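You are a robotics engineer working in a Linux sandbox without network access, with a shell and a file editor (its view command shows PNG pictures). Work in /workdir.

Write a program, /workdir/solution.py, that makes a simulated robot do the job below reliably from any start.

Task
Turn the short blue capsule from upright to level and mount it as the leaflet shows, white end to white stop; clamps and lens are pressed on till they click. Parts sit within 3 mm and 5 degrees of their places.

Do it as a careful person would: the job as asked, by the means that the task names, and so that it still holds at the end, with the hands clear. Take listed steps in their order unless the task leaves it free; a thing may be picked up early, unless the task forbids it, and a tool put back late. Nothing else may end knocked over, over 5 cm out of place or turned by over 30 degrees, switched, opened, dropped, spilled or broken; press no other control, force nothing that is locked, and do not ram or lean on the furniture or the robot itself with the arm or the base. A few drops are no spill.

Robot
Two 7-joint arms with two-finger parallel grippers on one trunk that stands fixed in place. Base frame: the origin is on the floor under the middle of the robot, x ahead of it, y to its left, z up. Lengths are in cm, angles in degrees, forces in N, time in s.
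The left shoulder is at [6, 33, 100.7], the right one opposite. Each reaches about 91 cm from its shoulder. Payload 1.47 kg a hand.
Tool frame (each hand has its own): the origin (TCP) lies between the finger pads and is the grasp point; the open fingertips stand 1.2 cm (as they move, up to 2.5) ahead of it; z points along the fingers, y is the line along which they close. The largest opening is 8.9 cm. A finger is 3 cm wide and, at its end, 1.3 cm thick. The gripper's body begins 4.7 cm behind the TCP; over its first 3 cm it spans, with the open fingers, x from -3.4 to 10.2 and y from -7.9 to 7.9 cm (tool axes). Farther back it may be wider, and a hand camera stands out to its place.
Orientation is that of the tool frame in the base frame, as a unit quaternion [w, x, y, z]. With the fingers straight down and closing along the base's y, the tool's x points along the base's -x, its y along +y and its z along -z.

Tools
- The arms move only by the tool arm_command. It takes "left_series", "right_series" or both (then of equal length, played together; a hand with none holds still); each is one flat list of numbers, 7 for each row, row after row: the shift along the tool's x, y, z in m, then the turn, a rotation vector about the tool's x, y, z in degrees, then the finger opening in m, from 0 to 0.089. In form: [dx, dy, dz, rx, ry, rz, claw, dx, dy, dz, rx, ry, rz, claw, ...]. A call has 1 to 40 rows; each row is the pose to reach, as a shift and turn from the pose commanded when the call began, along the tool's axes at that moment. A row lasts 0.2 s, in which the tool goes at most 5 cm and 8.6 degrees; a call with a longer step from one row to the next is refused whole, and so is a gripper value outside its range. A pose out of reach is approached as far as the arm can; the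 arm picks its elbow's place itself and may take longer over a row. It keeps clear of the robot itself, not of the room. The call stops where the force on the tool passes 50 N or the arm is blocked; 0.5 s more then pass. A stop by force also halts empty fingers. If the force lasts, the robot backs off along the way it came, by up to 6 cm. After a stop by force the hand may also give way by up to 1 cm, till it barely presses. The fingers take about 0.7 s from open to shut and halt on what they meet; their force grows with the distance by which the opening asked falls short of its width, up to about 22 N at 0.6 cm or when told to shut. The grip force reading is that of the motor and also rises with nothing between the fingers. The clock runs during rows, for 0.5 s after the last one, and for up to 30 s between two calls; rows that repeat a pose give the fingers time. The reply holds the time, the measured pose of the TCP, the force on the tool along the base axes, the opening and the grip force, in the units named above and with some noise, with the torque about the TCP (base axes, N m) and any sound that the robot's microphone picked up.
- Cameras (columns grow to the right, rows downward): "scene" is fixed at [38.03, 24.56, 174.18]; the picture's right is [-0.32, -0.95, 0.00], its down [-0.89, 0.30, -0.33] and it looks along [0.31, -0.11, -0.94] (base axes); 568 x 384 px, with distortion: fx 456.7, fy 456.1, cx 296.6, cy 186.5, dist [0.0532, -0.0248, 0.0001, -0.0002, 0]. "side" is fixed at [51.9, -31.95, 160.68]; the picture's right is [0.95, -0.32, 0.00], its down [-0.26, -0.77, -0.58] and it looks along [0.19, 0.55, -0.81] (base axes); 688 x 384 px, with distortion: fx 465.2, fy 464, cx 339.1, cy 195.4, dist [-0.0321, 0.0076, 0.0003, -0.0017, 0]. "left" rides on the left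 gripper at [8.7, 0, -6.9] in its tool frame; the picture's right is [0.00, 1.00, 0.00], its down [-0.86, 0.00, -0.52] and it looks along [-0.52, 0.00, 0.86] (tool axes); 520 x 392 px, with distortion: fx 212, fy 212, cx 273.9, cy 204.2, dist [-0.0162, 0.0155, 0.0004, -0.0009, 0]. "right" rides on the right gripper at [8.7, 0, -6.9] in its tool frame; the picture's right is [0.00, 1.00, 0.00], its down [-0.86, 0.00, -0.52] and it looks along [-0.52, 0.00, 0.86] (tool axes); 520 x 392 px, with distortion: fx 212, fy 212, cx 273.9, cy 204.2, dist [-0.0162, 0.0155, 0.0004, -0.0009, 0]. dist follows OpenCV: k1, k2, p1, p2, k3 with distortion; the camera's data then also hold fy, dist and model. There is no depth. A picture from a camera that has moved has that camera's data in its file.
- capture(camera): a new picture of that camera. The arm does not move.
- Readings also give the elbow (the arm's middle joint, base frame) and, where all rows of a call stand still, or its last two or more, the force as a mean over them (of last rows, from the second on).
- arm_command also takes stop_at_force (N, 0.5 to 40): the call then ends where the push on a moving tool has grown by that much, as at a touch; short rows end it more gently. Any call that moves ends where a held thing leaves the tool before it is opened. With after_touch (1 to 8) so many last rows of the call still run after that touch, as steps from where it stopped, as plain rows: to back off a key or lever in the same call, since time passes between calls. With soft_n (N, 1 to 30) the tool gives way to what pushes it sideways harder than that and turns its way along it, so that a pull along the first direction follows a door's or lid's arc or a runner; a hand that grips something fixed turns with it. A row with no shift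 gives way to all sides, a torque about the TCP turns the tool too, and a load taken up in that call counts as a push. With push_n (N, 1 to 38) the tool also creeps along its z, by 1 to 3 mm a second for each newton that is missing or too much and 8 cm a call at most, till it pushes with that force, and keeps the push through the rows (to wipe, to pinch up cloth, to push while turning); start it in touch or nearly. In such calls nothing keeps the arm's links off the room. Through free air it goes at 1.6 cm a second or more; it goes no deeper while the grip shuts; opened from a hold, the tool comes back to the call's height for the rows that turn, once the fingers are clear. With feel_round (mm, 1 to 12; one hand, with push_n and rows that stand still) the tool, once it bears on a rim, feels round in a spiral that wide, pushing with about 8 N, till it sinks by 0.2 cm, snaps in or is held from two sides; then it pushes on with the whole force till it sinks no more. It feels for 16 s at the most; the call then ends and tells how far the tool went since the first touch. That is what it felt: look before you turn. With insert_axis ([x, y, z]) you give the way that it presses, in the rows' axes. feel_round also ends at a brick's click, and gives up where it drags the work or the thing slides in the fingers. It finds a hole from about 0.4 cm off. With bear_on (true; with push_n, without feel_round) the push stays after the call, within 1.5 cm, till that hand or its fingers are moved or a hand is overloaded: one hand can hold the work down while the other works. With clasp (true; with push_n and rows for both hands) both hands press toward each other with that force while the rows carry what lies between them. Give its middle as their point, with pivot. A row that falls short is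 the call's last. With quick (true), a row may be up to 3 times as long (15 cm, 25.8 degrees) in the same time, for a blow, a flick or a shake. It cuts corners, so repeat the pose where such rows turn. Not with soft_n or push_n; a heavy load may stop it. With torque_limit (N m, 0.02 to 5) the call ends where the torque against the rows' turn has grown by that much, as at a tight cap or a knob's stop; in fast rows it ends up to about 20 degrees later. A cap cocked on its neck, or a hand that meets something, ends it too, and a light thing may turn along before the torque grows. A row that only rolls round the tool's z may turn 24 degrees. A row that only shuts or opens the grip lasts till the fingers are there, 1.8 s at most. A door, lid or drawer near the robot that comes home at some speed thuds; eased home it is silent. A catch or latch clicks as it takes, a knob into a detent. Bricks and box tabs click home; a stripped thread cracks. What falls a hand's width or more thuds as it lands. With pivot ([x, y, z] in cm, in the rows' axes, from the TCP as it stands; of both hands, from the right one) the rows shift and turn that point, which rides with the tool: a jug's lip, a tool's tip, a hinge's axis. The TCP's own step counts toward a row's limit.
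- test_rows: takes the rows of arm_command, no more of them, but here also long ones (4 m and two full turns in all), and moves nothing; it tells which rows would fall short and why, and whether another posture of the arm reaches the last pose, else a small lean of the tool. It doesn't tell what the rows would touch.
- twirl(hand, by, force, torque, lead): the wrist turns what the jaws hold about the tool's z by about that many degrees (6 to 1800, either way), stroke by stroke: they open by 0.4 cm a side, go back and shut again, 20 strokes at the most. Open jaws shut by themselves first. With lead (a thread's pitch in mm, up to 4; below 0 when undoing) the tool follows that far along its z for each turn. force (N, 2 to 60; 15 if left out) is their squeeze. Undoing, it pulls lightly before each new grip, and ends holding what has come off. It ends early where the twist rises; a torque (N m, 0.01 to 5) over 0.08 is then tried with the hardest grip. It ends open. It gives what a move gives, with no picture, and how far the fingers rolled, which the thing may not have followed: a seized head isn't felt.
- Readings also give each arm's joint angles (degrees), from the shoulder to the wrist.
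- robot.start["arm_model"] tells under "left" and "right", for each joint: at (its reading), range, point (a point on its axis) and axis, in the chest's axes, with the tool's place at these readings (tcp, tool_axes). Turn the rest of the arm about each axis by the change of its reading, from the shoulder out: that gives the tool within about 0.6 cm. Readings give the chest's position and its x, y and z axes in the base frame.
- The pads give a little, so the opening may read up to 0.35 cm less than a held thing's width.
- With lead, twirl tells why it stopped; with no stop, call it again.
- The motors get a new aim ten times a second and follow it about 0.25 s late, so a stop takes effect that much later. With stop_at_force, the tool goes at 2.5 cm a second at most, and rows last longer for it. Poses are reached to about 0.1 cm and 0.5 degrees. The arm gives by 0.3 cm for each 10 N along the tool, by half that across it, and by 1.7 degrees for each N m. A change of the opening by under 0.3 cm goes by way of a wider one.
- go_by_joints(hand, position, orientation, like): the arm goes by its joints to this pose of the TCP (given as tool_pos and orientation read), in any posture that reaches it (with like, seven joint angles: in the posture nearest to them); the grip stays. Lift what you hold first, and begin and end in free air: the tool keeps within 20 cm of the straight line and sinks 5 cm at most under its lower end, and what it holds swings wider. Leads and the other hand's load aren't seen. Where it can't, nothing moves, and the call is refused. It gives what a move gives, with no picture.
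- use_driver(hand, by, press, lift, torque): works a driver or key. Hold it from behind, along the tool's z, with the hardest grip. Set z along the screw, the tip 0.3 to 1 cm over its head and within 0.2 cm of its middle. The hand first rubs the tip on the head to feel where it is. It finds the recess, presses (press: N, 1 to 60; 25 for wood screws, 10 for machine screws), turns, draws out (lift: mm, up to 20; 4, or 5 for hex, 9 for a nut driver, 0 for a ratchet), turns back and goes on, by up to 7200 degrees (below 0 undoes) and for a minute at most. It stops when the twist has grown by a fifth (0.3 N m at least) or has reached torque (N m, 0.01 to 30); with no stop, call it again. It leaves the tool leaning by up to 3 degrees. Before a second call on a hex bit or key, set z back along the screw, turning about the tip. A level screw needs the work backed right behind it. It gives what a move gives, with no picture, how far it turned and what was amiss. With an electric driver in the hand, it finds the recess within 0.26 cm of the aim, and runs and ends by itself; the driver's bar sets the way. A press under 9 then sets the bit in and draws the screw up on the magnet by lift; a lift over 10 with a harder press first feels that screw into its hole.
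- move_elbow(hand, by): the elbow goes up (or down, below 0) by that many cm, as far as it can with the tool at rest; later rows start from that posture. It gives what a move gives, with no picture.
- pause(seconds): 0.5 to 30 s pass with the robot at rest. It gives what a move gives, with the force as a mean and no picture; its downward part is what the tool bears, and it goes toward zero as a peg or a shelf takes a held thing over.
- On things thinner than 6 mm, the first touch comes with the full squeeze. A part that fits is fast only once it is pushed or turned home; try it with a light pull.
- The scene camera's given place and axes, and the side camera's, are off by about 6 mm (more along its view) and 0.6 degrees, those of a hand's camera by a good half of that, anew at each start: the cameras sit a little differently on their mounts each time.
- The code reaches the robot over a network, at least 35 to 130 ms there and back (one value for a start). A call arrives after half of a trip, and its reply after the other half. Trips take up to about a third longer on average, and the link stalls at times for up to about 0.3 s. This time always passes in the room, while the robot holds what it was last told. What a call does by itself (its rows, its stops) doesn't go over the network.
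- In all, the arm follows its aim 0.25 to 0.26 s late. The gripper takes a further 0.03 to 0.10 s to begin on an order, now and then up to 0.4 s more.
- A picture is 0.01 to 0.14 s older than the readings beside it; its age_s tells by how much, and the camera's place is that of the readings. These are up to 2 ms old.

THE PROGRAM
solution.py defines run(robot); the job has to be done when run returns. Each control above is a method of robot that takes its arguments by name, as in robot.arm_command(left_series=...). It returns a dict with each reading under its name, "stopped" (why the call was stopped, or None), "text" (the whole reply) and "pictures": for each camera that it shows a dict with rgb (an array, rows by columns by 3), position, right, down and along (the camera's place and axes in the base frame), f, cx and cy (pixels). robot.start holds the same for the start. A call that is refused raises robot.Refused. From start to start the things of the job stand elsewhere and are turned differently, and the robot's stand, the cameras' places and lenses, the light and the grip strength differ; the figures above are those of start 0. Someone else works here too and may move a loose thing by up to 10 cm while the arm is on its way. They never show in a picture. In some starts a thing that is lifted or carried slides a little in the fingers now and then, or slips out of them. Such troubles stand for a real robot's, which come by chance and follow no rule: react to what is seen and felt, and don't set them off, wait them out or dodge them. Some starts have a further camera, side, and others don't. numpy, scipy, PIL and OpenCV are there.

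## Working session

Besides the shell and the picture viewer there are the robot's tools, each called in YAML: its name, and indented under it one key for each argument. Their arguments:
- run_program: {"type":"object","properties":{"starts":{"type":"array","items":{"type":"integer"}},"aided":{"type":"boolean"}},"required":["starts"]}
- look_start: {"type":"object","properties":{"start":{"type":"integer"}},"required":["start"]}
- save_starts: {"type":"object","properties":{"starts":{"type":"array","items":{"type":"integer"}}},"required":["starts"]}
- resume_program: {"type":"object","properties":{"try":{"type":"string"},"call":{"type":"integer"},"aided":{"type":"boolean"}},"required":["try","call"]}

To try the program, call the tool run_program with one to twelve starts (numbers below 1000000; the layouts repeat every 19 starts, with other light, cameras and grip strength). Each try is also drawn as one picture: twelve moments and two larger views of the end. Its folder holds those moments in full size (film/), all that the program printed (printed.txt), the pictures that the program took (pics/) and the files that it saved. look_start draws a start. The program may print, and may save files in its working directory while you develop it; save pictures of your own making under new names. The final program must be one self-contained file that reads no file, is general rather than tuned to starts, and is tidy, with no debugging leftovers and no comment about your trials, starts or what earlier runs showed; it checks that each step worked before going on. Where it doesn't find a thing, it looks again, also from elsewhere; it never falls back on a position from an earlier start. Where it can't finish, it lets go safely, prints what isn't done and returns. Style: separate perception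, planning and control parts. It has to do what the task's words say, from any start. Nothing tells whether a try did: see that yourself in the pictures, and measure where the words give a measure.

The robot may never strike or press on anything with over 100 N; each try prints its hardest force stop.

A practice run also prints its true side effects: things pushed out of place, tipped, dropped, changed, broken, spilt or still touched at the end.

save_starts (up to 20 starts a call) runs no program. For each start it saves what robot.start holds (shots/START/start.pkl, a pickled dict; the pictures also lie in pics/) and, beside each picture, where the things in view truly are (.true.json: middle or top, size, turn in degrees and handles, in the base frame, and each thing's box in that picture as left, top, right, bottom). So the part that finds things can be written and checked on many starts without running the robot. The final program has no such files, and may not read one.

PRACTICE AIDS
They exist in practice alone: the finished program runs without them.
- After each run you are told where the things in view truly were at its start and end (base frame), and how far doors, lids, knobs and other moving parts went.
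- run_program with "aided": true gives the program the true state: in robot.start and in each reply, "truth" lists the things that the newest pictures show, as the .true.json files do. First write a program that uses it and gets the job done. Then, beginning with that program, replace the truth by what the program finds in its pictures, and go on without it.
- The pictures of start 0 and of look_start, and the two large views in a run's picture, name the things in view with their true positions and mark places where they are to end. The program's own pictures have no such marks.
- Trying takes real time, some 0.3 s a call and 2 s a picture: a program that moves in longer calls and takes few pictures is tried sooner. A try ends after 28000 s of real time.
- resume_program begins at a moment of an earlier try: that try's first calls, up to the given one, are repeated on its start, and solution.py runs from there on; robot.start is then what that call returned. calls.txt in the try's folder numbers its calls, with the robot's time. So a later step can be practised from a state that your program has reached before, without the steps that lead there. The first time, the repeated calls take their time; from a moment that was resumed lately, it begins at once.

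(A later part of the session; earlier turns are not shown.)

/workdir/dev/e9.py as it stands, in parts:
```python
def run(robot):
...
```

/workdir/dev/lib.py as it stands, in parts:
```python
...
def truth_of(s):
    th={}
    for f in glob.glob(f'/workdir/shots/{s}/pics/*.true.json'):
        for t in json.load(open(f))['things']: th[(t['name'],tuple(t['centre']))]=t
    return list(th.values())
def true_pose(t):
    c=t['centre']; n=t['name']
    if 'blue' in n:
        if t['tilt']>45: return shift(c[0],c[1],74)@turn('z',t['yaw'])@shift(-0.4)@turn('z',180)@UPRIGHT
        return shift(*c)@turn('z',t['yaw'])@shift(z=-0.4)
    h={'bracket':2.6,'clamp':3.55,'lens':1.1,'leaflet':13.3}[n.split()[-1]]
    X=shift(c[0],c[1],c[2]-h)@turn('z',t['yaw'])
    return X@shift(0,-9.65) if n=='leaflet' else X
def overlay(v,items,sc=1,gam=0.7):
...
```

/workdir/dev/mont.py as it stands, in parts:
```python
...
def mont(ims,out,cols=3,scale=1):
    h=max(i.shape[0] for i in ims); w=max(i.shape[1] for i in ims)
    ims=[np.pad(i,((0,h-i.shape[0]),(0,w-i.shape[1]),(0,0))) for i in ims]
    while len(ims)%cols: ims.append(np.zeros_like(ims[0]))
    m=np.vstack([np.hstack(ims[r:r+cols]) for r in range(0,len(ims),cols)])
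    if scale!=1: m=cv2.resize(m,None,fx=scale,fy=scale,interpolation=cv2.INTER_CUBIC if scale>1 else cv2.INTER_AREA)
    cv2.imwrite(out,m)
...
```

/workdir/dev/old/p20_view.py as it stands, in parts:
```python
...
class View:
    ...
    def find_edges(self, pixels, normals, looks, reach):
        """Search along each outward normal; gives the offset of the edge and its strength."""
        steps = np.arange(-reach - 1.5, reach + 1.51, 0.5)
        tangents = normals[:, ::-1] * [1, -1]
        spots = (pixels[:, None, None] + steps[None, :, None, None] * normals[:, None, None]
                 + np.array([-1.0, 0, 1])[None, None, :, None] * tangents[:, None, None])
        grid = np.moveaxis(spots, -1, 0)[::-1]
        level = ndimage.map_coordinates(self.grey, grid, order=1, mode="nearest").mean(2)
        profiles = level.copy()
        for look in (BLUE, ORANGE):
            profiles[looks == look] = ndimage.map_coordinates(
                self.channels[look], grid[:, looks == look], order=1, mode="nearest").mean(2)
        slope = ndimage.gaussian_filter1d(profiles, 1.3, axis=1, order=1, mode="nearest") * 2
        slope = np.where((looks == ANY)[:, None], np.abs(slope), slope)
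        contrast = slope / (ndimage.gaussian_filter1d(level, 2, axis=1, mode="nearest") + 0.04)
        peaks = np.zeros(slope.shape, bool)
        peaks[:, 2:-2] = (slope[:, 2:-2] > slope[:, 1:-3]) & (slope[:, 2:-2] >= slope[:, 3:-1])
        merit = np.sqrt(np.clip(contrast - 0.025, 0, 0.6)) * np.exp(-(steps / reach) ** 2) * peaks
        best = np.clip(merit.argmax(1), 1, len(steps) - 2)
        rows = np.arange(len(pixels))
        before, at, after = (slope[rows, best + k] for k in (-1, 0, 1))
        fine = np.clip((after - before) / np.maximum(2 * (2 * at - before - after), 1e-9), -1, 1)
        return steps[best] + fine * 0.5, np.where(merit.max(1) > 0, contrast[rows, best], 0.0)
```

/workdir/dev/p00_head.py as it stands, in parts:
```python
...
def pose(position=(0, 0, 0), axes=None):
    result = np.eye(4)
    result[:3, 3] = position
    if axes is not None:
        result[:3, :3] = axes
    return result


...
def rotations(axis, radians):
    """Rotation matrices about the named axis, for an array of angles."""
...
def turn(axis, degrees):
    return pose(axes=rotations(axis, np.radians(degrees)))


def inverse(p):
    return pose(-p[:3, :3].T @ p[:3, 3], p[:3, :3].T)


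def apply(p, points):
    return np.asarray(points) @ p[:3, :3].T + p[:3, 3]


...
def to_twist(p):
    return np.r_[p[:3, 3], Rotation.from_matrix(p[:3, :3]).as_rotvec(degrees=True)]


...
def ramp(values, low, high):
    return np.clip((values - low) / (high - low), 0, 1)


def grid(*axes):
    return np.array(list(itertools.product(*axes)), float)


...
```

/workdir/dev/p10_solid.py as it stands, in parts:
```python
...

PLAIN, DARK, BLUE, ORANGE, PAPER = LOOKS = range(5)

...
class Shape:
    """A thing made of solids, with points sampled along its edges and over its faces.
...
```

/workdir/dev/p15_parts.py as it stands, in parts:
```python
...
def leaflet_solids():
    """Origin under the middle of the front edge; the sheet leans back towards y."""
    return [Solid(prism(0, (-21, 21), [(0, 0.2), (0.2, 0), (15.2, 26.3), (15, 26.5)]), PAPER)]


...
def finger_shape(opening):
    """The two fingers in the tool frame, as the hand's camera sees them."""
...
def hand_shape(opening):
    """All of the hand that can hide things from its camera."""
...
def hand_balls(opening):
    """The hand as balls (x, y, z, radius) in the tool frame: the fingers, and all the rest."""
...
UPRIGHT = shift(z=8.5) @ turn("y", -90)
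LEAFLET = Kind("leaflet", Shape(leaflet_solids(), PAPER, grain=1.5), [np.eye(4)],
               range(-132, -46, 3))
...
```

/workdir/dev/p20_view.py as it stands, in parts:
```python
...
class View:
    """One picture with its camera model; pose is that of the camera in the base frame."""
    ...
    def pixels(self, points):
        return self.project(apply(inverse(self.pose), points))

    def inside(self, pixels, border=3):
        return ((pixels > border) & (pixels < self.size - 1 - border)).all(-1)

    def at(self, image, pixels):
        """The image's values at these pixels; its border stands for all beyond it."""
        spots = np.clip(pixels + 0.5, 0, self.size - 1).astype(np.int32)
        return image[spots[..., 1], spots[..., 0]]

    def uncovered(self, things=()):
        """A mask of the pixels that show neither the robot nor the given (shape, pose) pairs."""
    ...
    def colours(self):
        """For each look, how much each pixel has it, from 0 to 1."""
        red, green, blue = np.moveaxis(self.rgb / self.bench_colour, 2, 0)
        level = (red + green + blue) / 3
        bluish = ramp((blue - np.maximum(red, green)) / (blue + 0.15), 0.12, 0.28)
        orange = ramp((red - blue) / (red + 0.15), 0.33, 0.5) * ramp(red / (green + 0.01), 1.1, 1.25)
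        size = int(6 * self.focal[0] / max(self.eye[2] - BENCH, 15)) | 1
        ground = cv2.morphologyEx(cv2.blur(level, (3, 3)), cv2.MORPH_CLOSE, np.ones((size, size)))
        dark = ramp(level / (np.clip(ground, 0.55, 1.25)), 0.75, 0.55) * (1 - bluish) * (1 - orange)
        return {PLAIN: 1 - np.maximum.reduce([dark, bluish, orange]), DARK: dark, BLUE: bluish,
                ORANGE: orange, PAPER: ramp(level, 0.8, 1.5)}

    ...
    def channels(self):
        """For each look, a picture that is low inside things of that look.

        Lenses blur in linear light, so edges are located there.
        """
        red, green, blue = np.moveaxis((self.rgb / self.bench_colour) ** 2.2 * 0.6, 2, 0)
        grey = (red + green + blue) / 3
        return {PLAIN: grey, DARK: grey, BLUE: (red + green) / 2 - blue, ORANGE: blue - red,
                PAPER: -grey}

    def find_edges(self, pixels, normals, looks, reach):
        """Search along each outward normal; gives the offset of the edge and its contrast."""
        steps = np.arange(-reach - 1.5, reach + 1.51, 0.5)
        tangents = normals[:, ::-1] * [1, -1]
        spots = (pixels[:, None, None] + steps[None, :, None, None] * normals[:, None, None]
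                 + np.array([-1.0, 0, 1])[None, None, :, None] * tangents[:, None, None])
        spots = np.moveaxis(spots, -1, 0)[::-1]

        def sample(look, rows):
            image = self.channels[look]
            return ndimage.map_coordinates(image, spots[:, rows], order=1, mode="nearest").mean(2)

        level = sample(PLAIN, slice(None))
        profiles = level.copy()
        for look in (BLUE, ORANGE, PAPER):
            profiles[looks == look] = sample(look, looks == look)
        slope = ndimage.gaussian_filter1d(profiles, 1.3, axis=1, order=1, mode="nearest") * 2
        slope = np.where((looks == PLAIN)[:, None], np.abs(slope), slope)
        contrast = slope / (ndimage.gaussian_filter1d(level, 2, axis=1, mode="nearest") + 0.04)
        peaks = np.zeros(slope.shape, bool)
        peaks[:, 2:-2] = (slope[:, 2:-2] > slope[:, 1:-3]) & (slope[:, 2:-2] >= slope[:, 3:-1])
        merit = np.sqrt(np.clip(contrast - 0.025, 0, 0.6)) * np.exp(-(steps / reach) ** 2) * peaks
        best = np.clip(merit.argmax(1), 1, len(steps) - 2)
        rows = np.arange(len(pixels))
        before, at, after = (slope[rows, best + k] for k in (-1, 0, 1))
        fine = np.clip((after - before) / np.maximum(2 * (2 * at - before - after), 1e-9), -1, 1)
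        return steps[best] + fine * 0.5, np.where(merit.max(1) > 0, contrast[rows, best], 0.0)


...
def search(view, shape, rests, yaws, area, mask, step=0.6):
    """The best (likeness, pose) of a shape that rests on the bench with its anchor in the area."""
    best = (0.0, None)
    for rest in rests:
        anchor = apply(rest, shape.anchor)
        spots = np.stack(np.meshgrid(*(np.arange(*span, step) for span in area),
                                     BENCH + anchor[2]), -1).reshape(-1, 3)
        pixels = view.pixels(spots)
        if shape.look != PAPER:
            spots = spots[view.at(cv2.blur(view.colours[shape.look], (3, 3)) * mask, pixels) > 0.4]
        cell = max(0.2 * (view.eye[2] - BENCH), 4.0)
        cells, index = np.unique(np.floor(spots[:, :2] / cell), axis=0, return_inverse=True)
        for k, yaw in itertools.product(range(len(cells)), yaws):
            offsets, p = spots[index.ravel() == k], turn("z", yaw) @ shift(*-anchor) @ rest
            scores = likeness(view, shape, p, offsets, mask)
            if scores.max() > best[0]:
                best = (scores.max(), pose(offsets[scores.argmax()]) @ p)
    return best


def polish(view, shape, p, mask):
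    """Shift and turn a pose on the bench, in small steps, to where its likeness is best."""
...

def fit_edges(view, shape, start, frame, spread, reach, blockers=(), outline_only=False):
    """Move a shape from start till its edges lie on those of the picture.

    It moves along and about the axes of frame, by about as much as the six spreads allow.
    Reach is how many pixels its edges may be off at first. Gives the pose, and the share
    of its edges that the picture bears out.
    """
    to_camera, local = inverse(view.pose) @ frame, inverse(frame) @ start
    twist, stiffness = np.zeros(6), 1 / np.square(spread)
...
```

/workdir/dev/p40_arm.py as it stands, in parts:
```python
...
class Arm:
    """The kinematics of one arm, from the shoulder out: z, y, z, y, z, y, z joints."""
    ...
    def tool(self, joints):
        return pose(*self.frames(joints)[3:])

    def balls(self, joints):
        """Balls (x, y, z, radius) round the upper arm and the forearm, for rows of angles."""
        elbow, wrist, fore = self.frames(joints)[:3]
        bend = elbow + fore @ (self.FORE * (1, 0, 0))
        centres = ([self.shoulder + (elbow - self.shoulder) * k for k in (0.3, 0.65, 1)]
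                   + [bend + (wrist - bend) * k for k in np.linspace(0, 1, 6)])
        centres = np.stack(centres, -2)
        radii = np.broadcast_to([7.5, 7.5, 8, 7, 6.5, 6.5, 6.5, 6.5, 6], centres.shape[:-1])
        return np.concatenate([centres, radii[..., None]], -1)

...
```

View /workdir/m1.png

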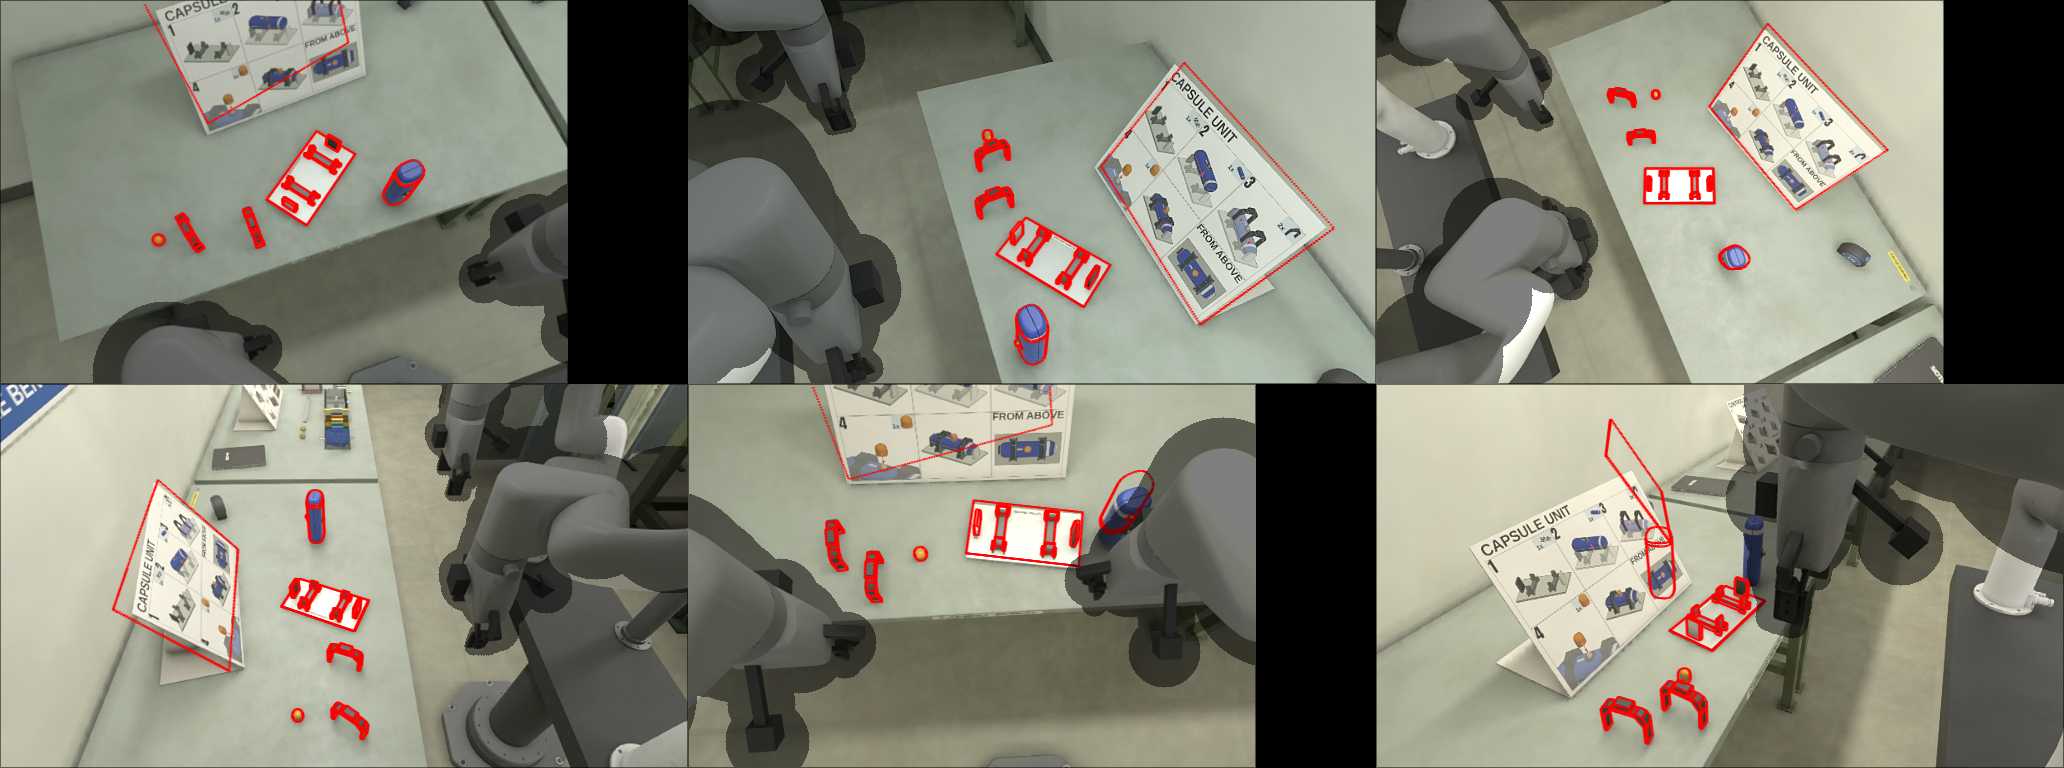

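View /workdir/m2.png

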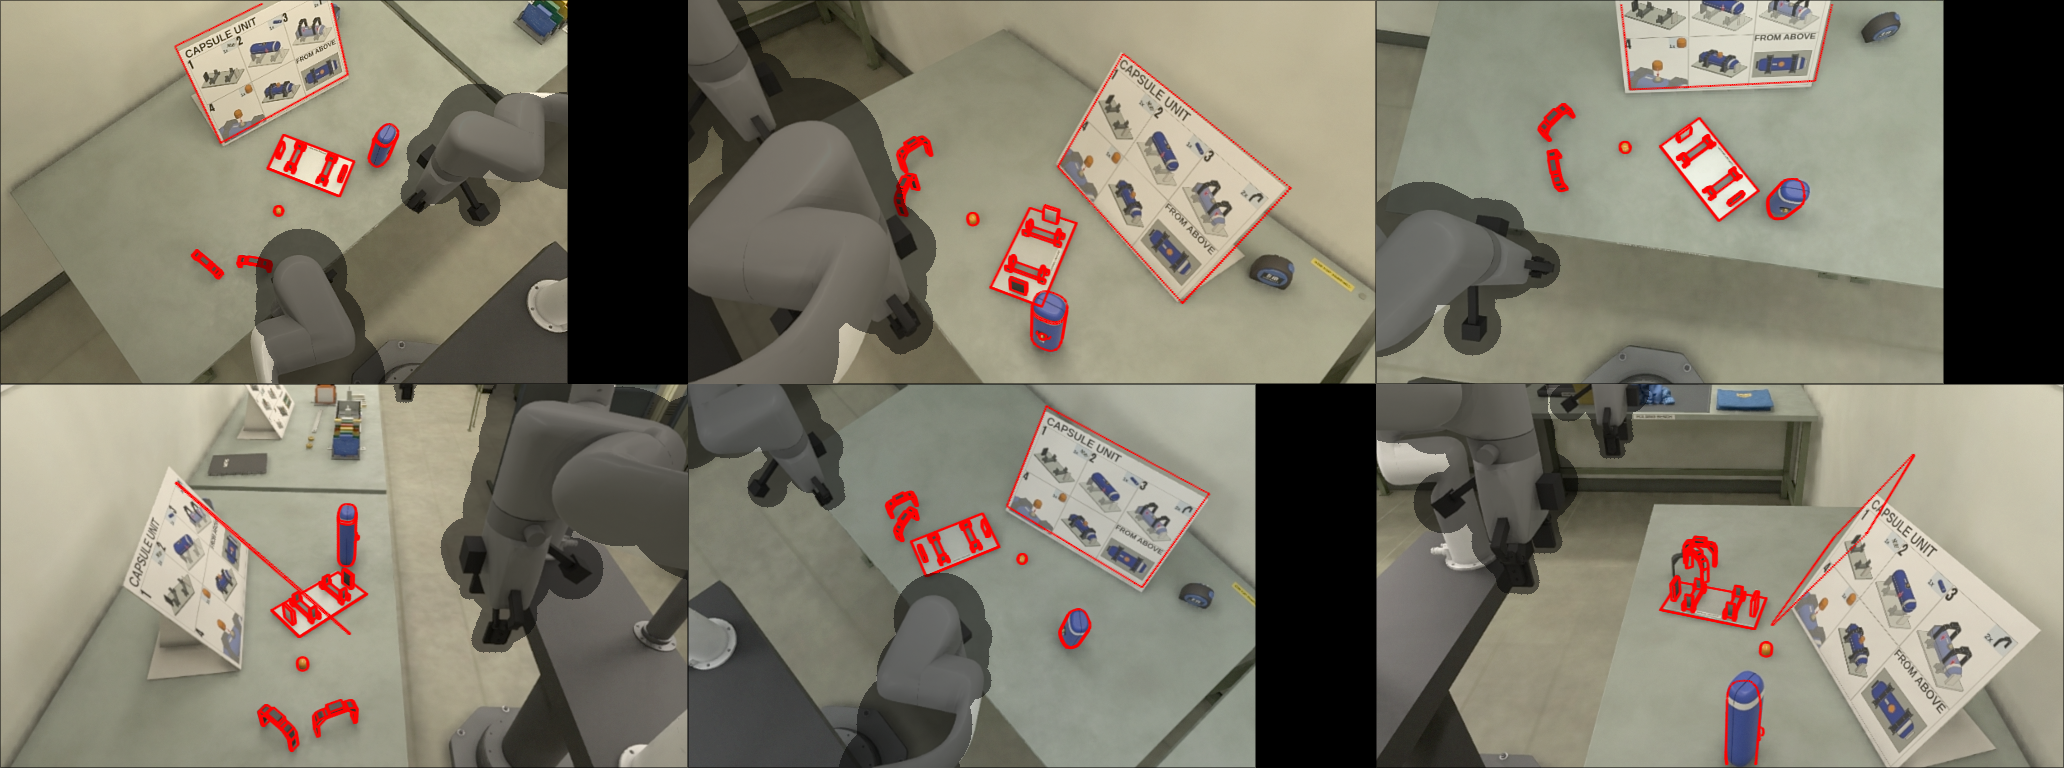

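```bash
cd /workdir/dev; python3 - <<'E'
import re
s=open('p20_view.py').read()
s=s.replace('''        pixels = view.pixels(spots)
        if shape.look != PAPER:
            spots = spots[view.at(cv2.blur(view.colours[shape.look], (3, 3)) * mask, pixels) > 0.4]
''','''        spots = spots[view.at(evidence, view.pixels(spots)) > 0.4]
''').replace('''    best = (0.0, None)
    for rest in rests:''','''    best, evidence = (0.0, None), cv2.blur(view.colours[shape.look], (3, 3)) * mask
    for rest in rests:''')
s=s.replace('''        return {PLAIN: 1 - np.maximum.reduce([dark, bluish, orange]), DARK: dark, BLUE: bluish,
                ORANGE: orange, PAPER: ramp(level, 0.8, 1.5)}''','''        return {PLAIN: 1 - np.maximum.reduce([dark, bluish, orange]), DARK: dark, BLUE: bluish,
                ORANGE: orange}''')
s=s.replace('''ORANGE: blue - red,
                PAPER: -grey}''','''ORANGE: blue - red}''').replace("(BLUE, ORANGE, PAPER)","(BLUE, ORANGE)")
s=s.replace('''def fit_edges(''','''def find_leaflet(view):
    """The best (score, pose) of a printed sheet that is lighter than what lies round it."""
    level, mask = cv2.blur(view.rgb.mean(2), (3, 3)) + 1, view.uncovered()
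    printed = cv2.dilate(view.colours[BLUE], np.ones((9, 9))) * mask
    along, up = np.arange(-19, 20, 3.8), np.arange(3, 29, 3.5)

    def on_sheet(points):
        return points @ [(1, 0, 0), (0, 0.5, 0.866)]

    def border(inset):
        return on_sheet(np.r_[grid(along, [inset]), grid(along + 1, [inset]),
                              grid((inset - 21, 21 - inset), up), grid(along[::2], [30.5 - inset])])

    groups = border(1.1), border(-1.3), on_sheet(grid(np.arange(-16, 18, 4), np.arange(4, 27, 4)))
    spots = grid(np.arange(70, 110, 1.0), np.arange(-45, 46, 1.5), [BENCH])
    spots = spots[view.at(printed, view.pixels(spots[:, None] + groups[2] @ rotations("z", np.pi / 2))).mean(1) > 0.05]
    best = (0.0, None)
    for yaw in LEAFLET.yaws if len(spots) else ():
        inner, outer, face = (view.pixels((spots[:, None] + apply(turn("z", yaw), points)))
                              for points in groups)
        seen = view.at(mask, inner) * view.at(mask, outer)
        lighter = ramp(view.at(level, inner) / view.at(level, outer), 1.04, 1.2)
        scores = (np.where(seen > 0, lighter, 0.25).mean(1)
                  * ramp(view.at(printed, face).mean(1), 0, 0.12))
        if scores.max() > best[0]:
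            best = (scores.max(), pose(spots[scores.argmax()]) @ turn("z", yaw))
    return best


def fit_edges(''')
open('p20_view.py','w').write(s)
s=open('p10_solid.py').read().replace("PLAIN, DARK, BLUE, ORANGE, PAPER = LOOKS = range(5)","PLAIN, DARK, BLUE, ORANGE = LOOKS = range(4)"); open('p10_solid.py','w').write(s)
s=open('p15_parts.py').read().replace("(15, 26.5)]), PAPER)]","(15, 26.5)]))]").replace("Shape(leaflet_solids(), PAPER, grain=1.5)","Shape(leaflet_solids(), grain=3)"); open('p15_parts.py','w').write(s)
s=open('p40_arm.py').read()
s=s.replace('''                   + [bend + (wrist - bend) * k for k in np.linspace(0, 1, 6)])
''','''                   + [bend + (wrist - bend) * k + fore[..., 1] * bulge * -self.side
                      for k, bulge in zip(np.linspace(0, 1, 6), (0, 0, 4, 7, 6, 2))])
''').replace("[7.5, 7.5, 8, 7, 6.5, 6.5, 6.5, 6.5, 6]","[7.5, 7.5, 8, 7, 6.5, 6.5, 6, 6, 7]"); open('p40_arm.py','w').write(s)
E
cat > t.py <<'E'
exec(open('lib.py').read())
ims=[]
for s in range(int(sys.argv[1]),int(sys.argv[2])):
    d=pickle.load(open(f'../shots/{s}/start.pkl','rb')); T=truth_of(s); out=[]
    for c in('scene','side'):
        v=View(d['pictures'][c]); B=[]
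        for h in HANDS:
            a=Arm(h,d); q=d[h+'_joint angles']; hb=np.concatenate(hand_balls(8.9)); B+=[a.balls(q),np.c_[apply(a.tool(q),hb[:,:3]),hb[:,3]]]
        v.arms=np.concatenate(B)+[0,0,0,1.2]; t0=time.time()
        sc,p=find_leaflet(v); out.append(f'{c} {sc:.2f} {to_twist(p)[[0,1,5]] if p is not None else None} {time.time()-t0:.1f}s')
        im=overlay(v,[(LEAFLET.shape,p)]); im[v.uncovered()==0]//=2; ims.append(im)
    print(s,out)
mont(ims,sys.argv[3],5,0.6)
E
python3 t.py 0 10 ../m1.png > o1.txt & python3 t.py 10 19 ../m2.png > o2.txt; wait; cat o1.txt o2.txt
```

```text
0 ['scene 0.70 [ 94.   9. -90.] 1.1s', 'side 0.81 [ 91.    7.5 -84. ] 1.2s']
1 ['scene 0.88 [ 93.  -13.5 -78. ] 1.3s', 'side 0.83 [ 95. -15. -81.] 1.1s']
2 ['scene 0.60 [ 77.   13.5 -90. ] 0.5s', 'side 0.79 [ 76.  12. -93.] 1.5s']
3 ['scene 0.77 [ 86.  -3. -81.] 1.1s', 'side 0.81 [ 88.   0. -81.] 1.4s']
4 ['scene 0.76 [ 86.    1.5 -84. ] 1.2s', 'side 0.82 [ 86.   0. -87.] 1.3s']
5 ['scene 0.88 [ 81.   3. -96.] 1.3s', 'side 0.87 [ 81.   3. -99.] 1.6s']
6 ['scene 0.71 [ 91.   3. -93.] 1.5s', 'side 0.80 [ 91.    4.5 -87. ] 1.6s']
7 ['scene 0.73 [ 83.    7.5 -87. ] 1.0s', 'side 0.80 [ 83.    7.5 -81. ] 1.4s']
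8 ['scene 0.78 [ 96.  -16.5 -78. ] 1.4s', 'side 0.82 [ 96.  -16.5 -78. ] 1.2s']
9 ['scene 0.78 [ 89.  -16.5 -99. ] 1.2s', 'side 0.81 [ 91.  -16.5 -96. ] 1.3s']
10 ['scene 0.74 [ 86.   -7.5 -78. ] 1.0s', 'side 0.84 [ 86.   -7.5 -81. ] 1.0s']
11 ['scene 0.96 [ 89.  -6. -75.] 1.5s', 'side 0.88 [ 90.   -7.5 -75. ] 1.6s']
12 ['scene 0.80 [ 90.   6. -99.] 1.4s', 'side 0.81 [ 90.    1.5 -99. ] 1.5s']
13 ['scene 0.77 [ 78.  -6. -99.] 0.7s', 'side 0.80 [  77.    -7.5 -102. ] 1.0s']
14 ['scene 0.75 [ 94.   3. -99.] 1.1s', 'side 0.83 [ 93.    1.5 -99. ] 1.5s']
15 ['scene 0.81 [ 87.  -10.5 -96. ] 1.4s', 'side 0.88 [ 87.  -9. -99.] 1.3s']
16 ['scene 0.86 [ 87. -12. -90.] 1.4s', 'side 0.86 [ 86. -12. -90.] 1.3s']
17 ['scene 0.72 [ 88.   6. -96.] 1.2s', 'side 0.64 [ 89.   6. -99.] 0.8s']
18 ['scene 0.72 [ 85.  -6. -87.] 1.1s', 'side 0.71 [ 84.   -7.5 -90. ] 0.7s']
```

View /workdir/m1.png

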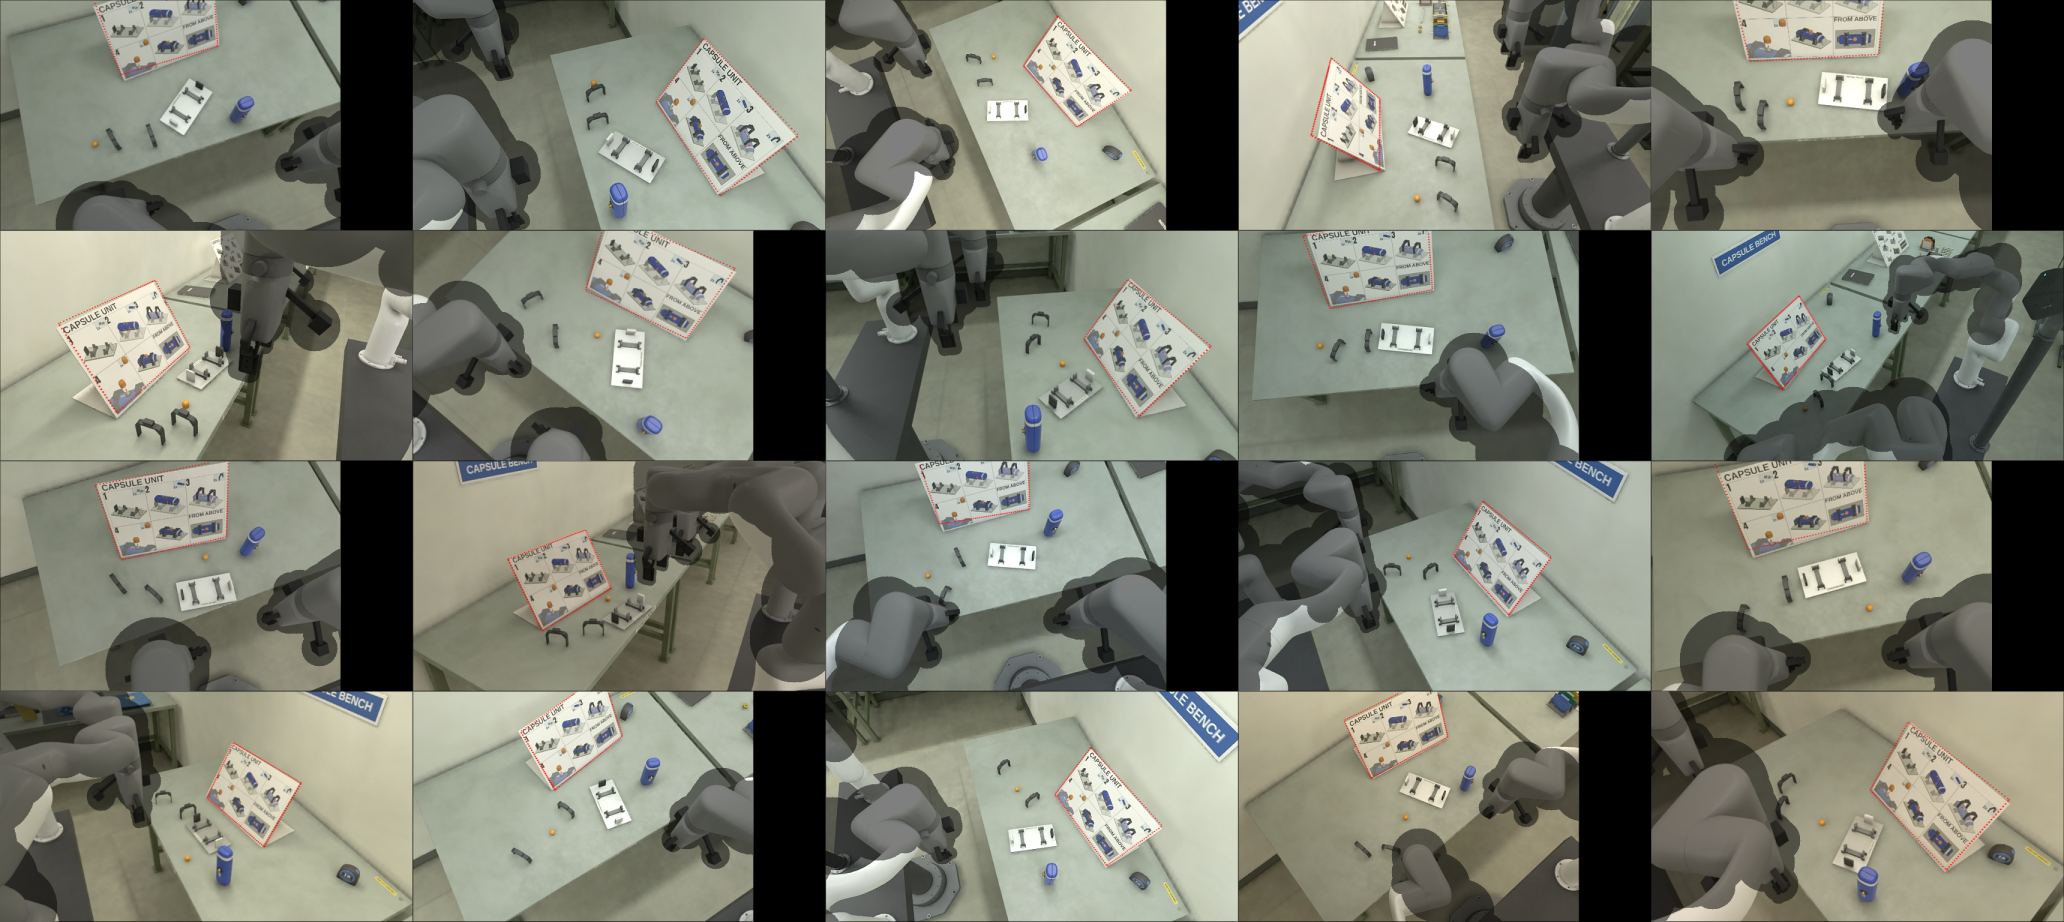

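```bash
cd /workdir/dev; sed -i 's/bulge \* -self.side/bulge * self.side/' p40_arm.py; cat > t.py <<'E'
exec(open('lib.py').read())
def calibrate(v,w):
    tool=v.pose@inverse(CAMERA)
    p,sup=fit_edges(v,finger_shape(round(w,1)),tool,v.pose,[.35]*3+[.3]*3,12,outline_only=True)
    return inverse(v.pose)@tool@inverse(p)@v.pose,sup
ims=[]
for run,idx in(('004_start13',range(2,12)),('005_start7',range(0,21)),('006_start13',[0,1,10])):
    L=pickle.load(open(f'../runs/{run}/log.pkl','rb'))
    for i in idx:
        l=L[i]; h=l['cam']; 
        if h not in HANDS: continue
        v=View(l['pic']); w=l['read'][h+'_gripper_width']; tool=v.pose@inverse(CAMERA)
        t0=time.time(); M,sup=calibrate(v,w); v.pose=v.pose@M; v.own=[(hand_shape(round(w,1)),tool)]
        out=f'{run[:3]} {i:2d} {h[0]} M {to_twist(M)} {sup:.2f} {time.time()-t0:.1f}s'; items=[(finger_shape(round(w,1)),tool)]
        for t in l['truth']:
            kind={'bracket':BRACKET,'capsule':CAPSULE,'clamp':CLAMP,'lens':LENS}.get(t['name'].split()[-1])
            if kind is None: continue
            X=true_pose(t); dist=np.linalg.norm(np.array(t['centre'])-v.eye); u=v.pixels(np.array(t['centre'],float))
            if dist>30 or not v.inside(u,30) or v.at(v.uncovered(),u)==0: continue
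            t0=time.time(); m=v.uncovered(); c=X[:2,3]+[3,-2]; r=11+np.linalg.norm(kind.shape.anchor[:2])
            sc,p=search(v,kind.shape,kind.stands,kind.yaws,[(a-r,a+r) for a in c],m,0.6 if kind!=CAPSULE else 0.8)
            if p is None: out+=f'\n     {kind.name} none'; continue
            sc,p=polish(v,kind.shape,p,m); t1=time.time()
            q,sup=fit_edges(v,kind.shape,p,pose(p[:3,3]),[.5,.5,.15,.3,.3,4 if kind!=LENS else .01],5,v.own)
            def err(p): 
                p=min((p@s for s in kind.symmetries),key=lambda p:gap(p,X)[1]); return np.r_[p[:3,3]-X[:3,3],to_twist(p@inverse(X))[3:]]
            out+=f'\n     {kind.name:8s} d={dist:.0f} like {sc:.2f} {err(p)[[0,1,5]]} fit {sup:.2f} {err(q)} {t1-t0:.1f}+{time.time()-t1:.1f}s'; items.append((kind.shape,q))
        print(out); ims.append(overlay(v,items))
mont(ims[:16],'../m1.png',4); mont(ims[16:],'../m2.png',4)
E
python3 t.py
```

```text
004  2 r M [-0.   -0.16 -0.26  0.03 -0.03 -0.04] 0.63 0.1s
     bracket  d=20 like 0.86 [0.02 0.17 2.  ] fit 0.94 [-0.06  0.05 -0.25  0.2   0.18  0.63] 7.9+0.2s
004  3 r M [-0.   -0.16 -0.26  0.03 -0.03 -0.04] 0.63 0.1s
     bracket  d=20 like 0.87 [-0.18 -0.03  0.5 ] fit 0.91 [-0.09  0.01 -0.15  0.13  0.2   0.7 ] 3.7+0.2s
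004  4 r M [-0.   -0.17 -0.25  0.03 -0.02 -0.03] 0.60 0.1s
     bracket  d=20 like 0.86 [-0.18 -0.03  0.5 ] fit 0.94 [-0.12 -0.04 -0.14 -0.17  0.3   0.58] 2.5+0.2s
004  5 r M [-0.   -0.16 -0.25  0.04 -0.03 -0.04] 0.62 0.1s
     bracket  d=20 like 0.89 [ 0.02 -0.03  0.5 ] fit 0.85 [-0.06 -0.09 -0.12 -0.21 -0.23  0.67] 2.4+0.2s
004  6 r M [-0.   -0.17 -0.25  0.03 -0.04 -0.04] 0.63 0.1s
     bracket  d=19 like 0.84 [  -0.22    0.43 -179.5 ] fit 0.86 [  -0.1     0.08   -0.18   -0.21    0.34 -179.28] 7.6+0.2s
004  7 r M [ 0.   -0.17 -0.26  0.02 -0.04 -0.04] 0.62 0.1s
     bracket  d=20 like 0.88 [-0.58 -0.03  2.  ] fit 0.86 [-0.29 -0.01 -0.02 -0.06  0.2   0.85] 3.8+0.2s
004  8 r M [ 0.   -0.16 -0.26  0.03 -0.05 -0.04] 0.61 0.1s
     bracket  d=16 like 0.80 [-0.58 -0.03  0.5 ] fit 0.57 [-0.49  0.1  -0.08 -0.08 -0.17  0.58] 5.0+0.1s
004  9 r M [-0.01 -0.16 -0.25  0.03 -0.01 -0.02] 0.63 0.1s
     bracket  d=16 like 0.84 [-0.38 -0.03  0.5 ] fit 0.51 [-0.27  0.   -0.09 -0.01 -0.3   0.64] 4.1+0.2s
004 10 r M [-0.   -0.16 -0.25  0.03 -0.03 -0.04] 0.61 0.1s
     bracket  d=19 like 0.78 [ 0.02 -0.43  0.5 ] fit 0.85 [-0.11 -0.09 -0.08 -0.06  0.18  0.57] 3.4+0.2s
004 11 r M [ 0.   -0.17 -0.25  0.03 -0.05 -0.04] 0.63 0.1s
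     bracket  d=17 like 0.84 [ 0.02 -0.03  0.5 ] fit 0.88 [-0.06  0.04 -0.02  0.24 -0.05  0.55] 2.6+0.2s
005  0 l M [ 0.17 -0.05 -0.12  0.02  0.08  0.06] 0.12 0.1s
     clamp    d=18 like 0.97 [-0.2  0.2  0.5] fit 0.75 [ 0.06  0.22  0.22  0.13 -0.05  0.85] 0.9+0.1s
005  1 l M [ 0.21 -0.07 -0.19  0.01  0.12  0.1 ] 0.36 0.1s
     clamp    d=22 like 0.99 [-0.2  0.   0.5] fit 0.77 [-0.11 -0.01  0.22  0.09  0.02  0.05] 0.6+0.1s
005  2 l M [ 0.22 -0.07 -0.18  0.02  0.11  0.1 ] 0.36 0.1s
     clamp    d=20 like 0.99 [ 0.  -0.2  0.5] fit 0.77 [-0.   -0.15  0.19  0.07  0.02 -0.05] 0.3+0.1s
005  3 l M [ 0.21 -0.07 -0.18  0.02  0.1   0.07] 0.29 0.1s
     clamp    d=20 like 0.95 [-0.4  0.2  0.5] fit 0.87 [-0.21  0.26  0.09  0.01 -0.    0.68] 0.9+0.1s
     clamp    d=30 like 0.79 [-0.6  0.6  3. ] fit 0.71 [-0.3   0.24  0.03  0.04 -0.15  0.49] 0.8+0.1s
005  4 l M [ 0.21 -0.03 -0.24 -0.01  0.04  0.02] 0.27 0.1s
     clamp    d=16 like 0.94 [0.2 0.2 0.5] fit 0.80 [ 0.14  0.34  0.21  0.09 -0.1   0.8 ] 0.7+0.1s
005  5 l M [ 0.22 -0.07 -0.17  0.01  0.13  0.13] 0.35 0.1s
     clamp    d=22 like 0.93 [-0.6 -0.2 -1. ] fit 0.73 [-0.35 -0.03  0.02  0.08 -0.03  0.17] 0.7+0.1s
     clamp    d=28 like 0.72 [ -2.2  -2.2 -57. ] fit 0.44 [ -2.36  -2.22   0.03   0.15  -0.05 -56.98] 0.6+0.1s
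005  6 l M [ 0.21 -0.06 -0.2   0.02  0.09  0.07] 0.34 0.1s
     clamp    d=22 like 0.96 [-0.4 -0.4  2. ] fit 0.86 [-0.05 -0.35 -0.01  0.03  0.06  0.2 ] 0.6+0.1s
     clamp    d=22 like 0.98 [-0.4 -0.4 -0. ] fit 0.82 [-0.1  -0.43  0.05  0.06  0.12 -0.23] 0.4+0.1s
005  7 l M [ 0.22 -0.07 -0.19  0.01  0.1   0.12] 0.35 0.1s
     clamp    d=19 like 0.96 [ 0.2 -0.6 -1. ] fit 0.84 [ 0.36 -0.32  0.06 -0.01  0.03 -0.11] 0.7+0.1s
005  8 l M [ 0.21 -0.03 -0.24 -0.    0.07  0.07] 0.26 0.1s
     clamp    d=15 like 0.92 [0.2 0.2 3.5] fit 0.81 [ 0.18  0.48  0.24  0.02 -0.08  1.05] 0.6+0.1s
005  9 r M [ 0.4   0.04 -0.14  0.    0.05 -0.08] 0.43 0.1s
     capsule  d=24 like 1.01 [-0.  -0.2 -4.5] fit 0.68 [-0.15 -0.17  0.05 -0.08  0.2  -3.23] 1.6+0.1s
005 10 r M [ 0.4   0.04 -0.15  0.    0.06 -0.07] 0.42 0.1s
     capsule  d=24 like 0.94 [-0.2 -0.  -3. ] fit 0.83 [-0.21 -0.02  0.03  0.11  0.16 -1.11] 0.8+0.1s
005 11 r M [ 0.32  0.12  0.06  0.02  0.01 -0.02] 0.40 0.1s
     capsule  d=20 like 0.81 [ 0.2 -0.2  0. ] fit 0.76 [  0.39  -0.18  -0.28 172.66  50.4   -0.08] 5.2+0.1s
     lens     d=28 like 0.95 [ 0.  -0.2  9.5] fit 1.00 [ 0.06 -0.38 -0.03 -0.   -0.01  9.5 ] 0.0+0.1s
005 12 r M [ 0.28  0.12  0.14  0.03 -0.   -0.06] 0.36 0.1s
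     capsule  d=20 like 1.02 [ 0.2 -0.2  4.5] fit 0.52 [ 0.17 -0.12  0.07  0.06  0.06  4.11] 2.6+0.1s
005 13 r M [ 0.45  0.03 -0.27  0.02  0.06 -0.03] 0.37 0.1s
     capsule  d=20 like 0.95 [-0.  -0.4  1.5] fit 0.24 [-0.02 -0.17  0.05  0.01  0.12  1.14] 2.3+0.1s
005 14 r M [ 0.31  0.13  0.06 -0.01  0.04 -0.01] 0.33 0.1s
     capsule  d=20 like 0.97 [  0.8   0.6 -45. ] fit 0.38 [  0.76   0.59   0.06  -0.11  -0.04 -42.79] 1.8+0.1s
005 15 r M [ 0.4   0.03 -0.16  0.    0.06 -0.1 ] 0.42 0.1s
     capsule  d=17 like 1.06 [-0. -0. -3.] fit 0.64 [ 0.15  0.1  -0.08 -0.14  0.14 -2.3 ] 3.5+0.1s
     lens     d=27 like 1.00 [-0.2 -0.4 -0. ] fit 1.00 [-0.09 -0.19  0.01 -0.   -0.    0.  ] 0.0+0.0s
005 16 r M [ 0.42  0.03 -0.18 -0.    0.06 -0.1 ] 0.39 0.1s
     capsule  d=17 like 1.09 [ 0.4 -0.2  0. ] fit 0.54 [ 0.35 -0.29 -0.07 -0.04  0.19 -2.02] 3.2+0.1s
005 17 r M [ 0.42  0.03 -0.19 -0.    0.06 -0.09] 0.39 0.1s
     capsule  d=17 like 1.03 [  0.2  -0.8 -13.5] fit 0.58 [  0.11  -0.49  -0.04   0.15   0.06 -15.27] 2.1+0.1s
005 18 r M [ 0.39  0.05 -0.09  0.01  0.01 -0.08] 0.47 0.1s
     lens     d=15 like 0.92 [ 0.  -0.2 -4.5] fit 0.92 [ 0.02 -0.07 -0.07  0.   -0.01 -4.5 ] 0.0+0.0s
005 19 r M [ 0.4   0.05 -0.14 -0.    0.03 -0.09] 0.43 0.1s
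     lens     d=15 like 0.92 [ 0.   0.2 -6. ] fit 0.81 [ 0.06  0.05 -0.1   0.01 -0.   -6.  ] 0.0+0.0s
005 20 r M [0.26 0.14 0.18 0.03 0.02 0.  ] 0.35 0.1s
     bracket  d=29 like 0.75 [-0.7   8.24 98.5 ] fit 0.35 [-0.48  8.47  0.    0.08  0.04 98.89] 6.8+0.2s
     lens     d=14 like 0.88 [ 0.2 -0.2 -0. ] fit 1.00 [ 0.31 -0.03 -0.15 -0.   -0.    0.  ] 0.0+0.1s
006  0 r M [-0.   -0.16 -0.25  0.03 -0.03 -0.03] 0.61 0.1s
     capsule  d=18 like 0.86 [-0.  -0.2  0. ] fit 0.72 [ -0.21  -0.1    0.05 166.14 -69.02   0.1 ] 2.7+0.1s
006  1 r M [-0.   -0.16 -0.26  0.04 -0.03 -0.05] 0.61 0.1s
     capsule  d=11 like 0.93 [-0.  -0.2 -0.5] fit 0.44 [-0.04 -0.09  0.04  0.05  0.08 -0.6 ] 4.1+0.1s
006 10 l M [ 0.28 -0.05  0.13  0.04  0.12  0.02] 0.70 0.1s
     clamp    d=25 like 0.95 [-0.2  0.2 -0. ] fit 0.81 [ 0.    0.19 -0.11  0.12  0.04 -0.  ] 0.5+0.1s
     clamp    d=20 like 0.97 [ 0.   0.2 -0. ] fit 0.93 [-0.03  0.2  -0.09  0.02  0.12  0.04] 0.4+0.1s
```

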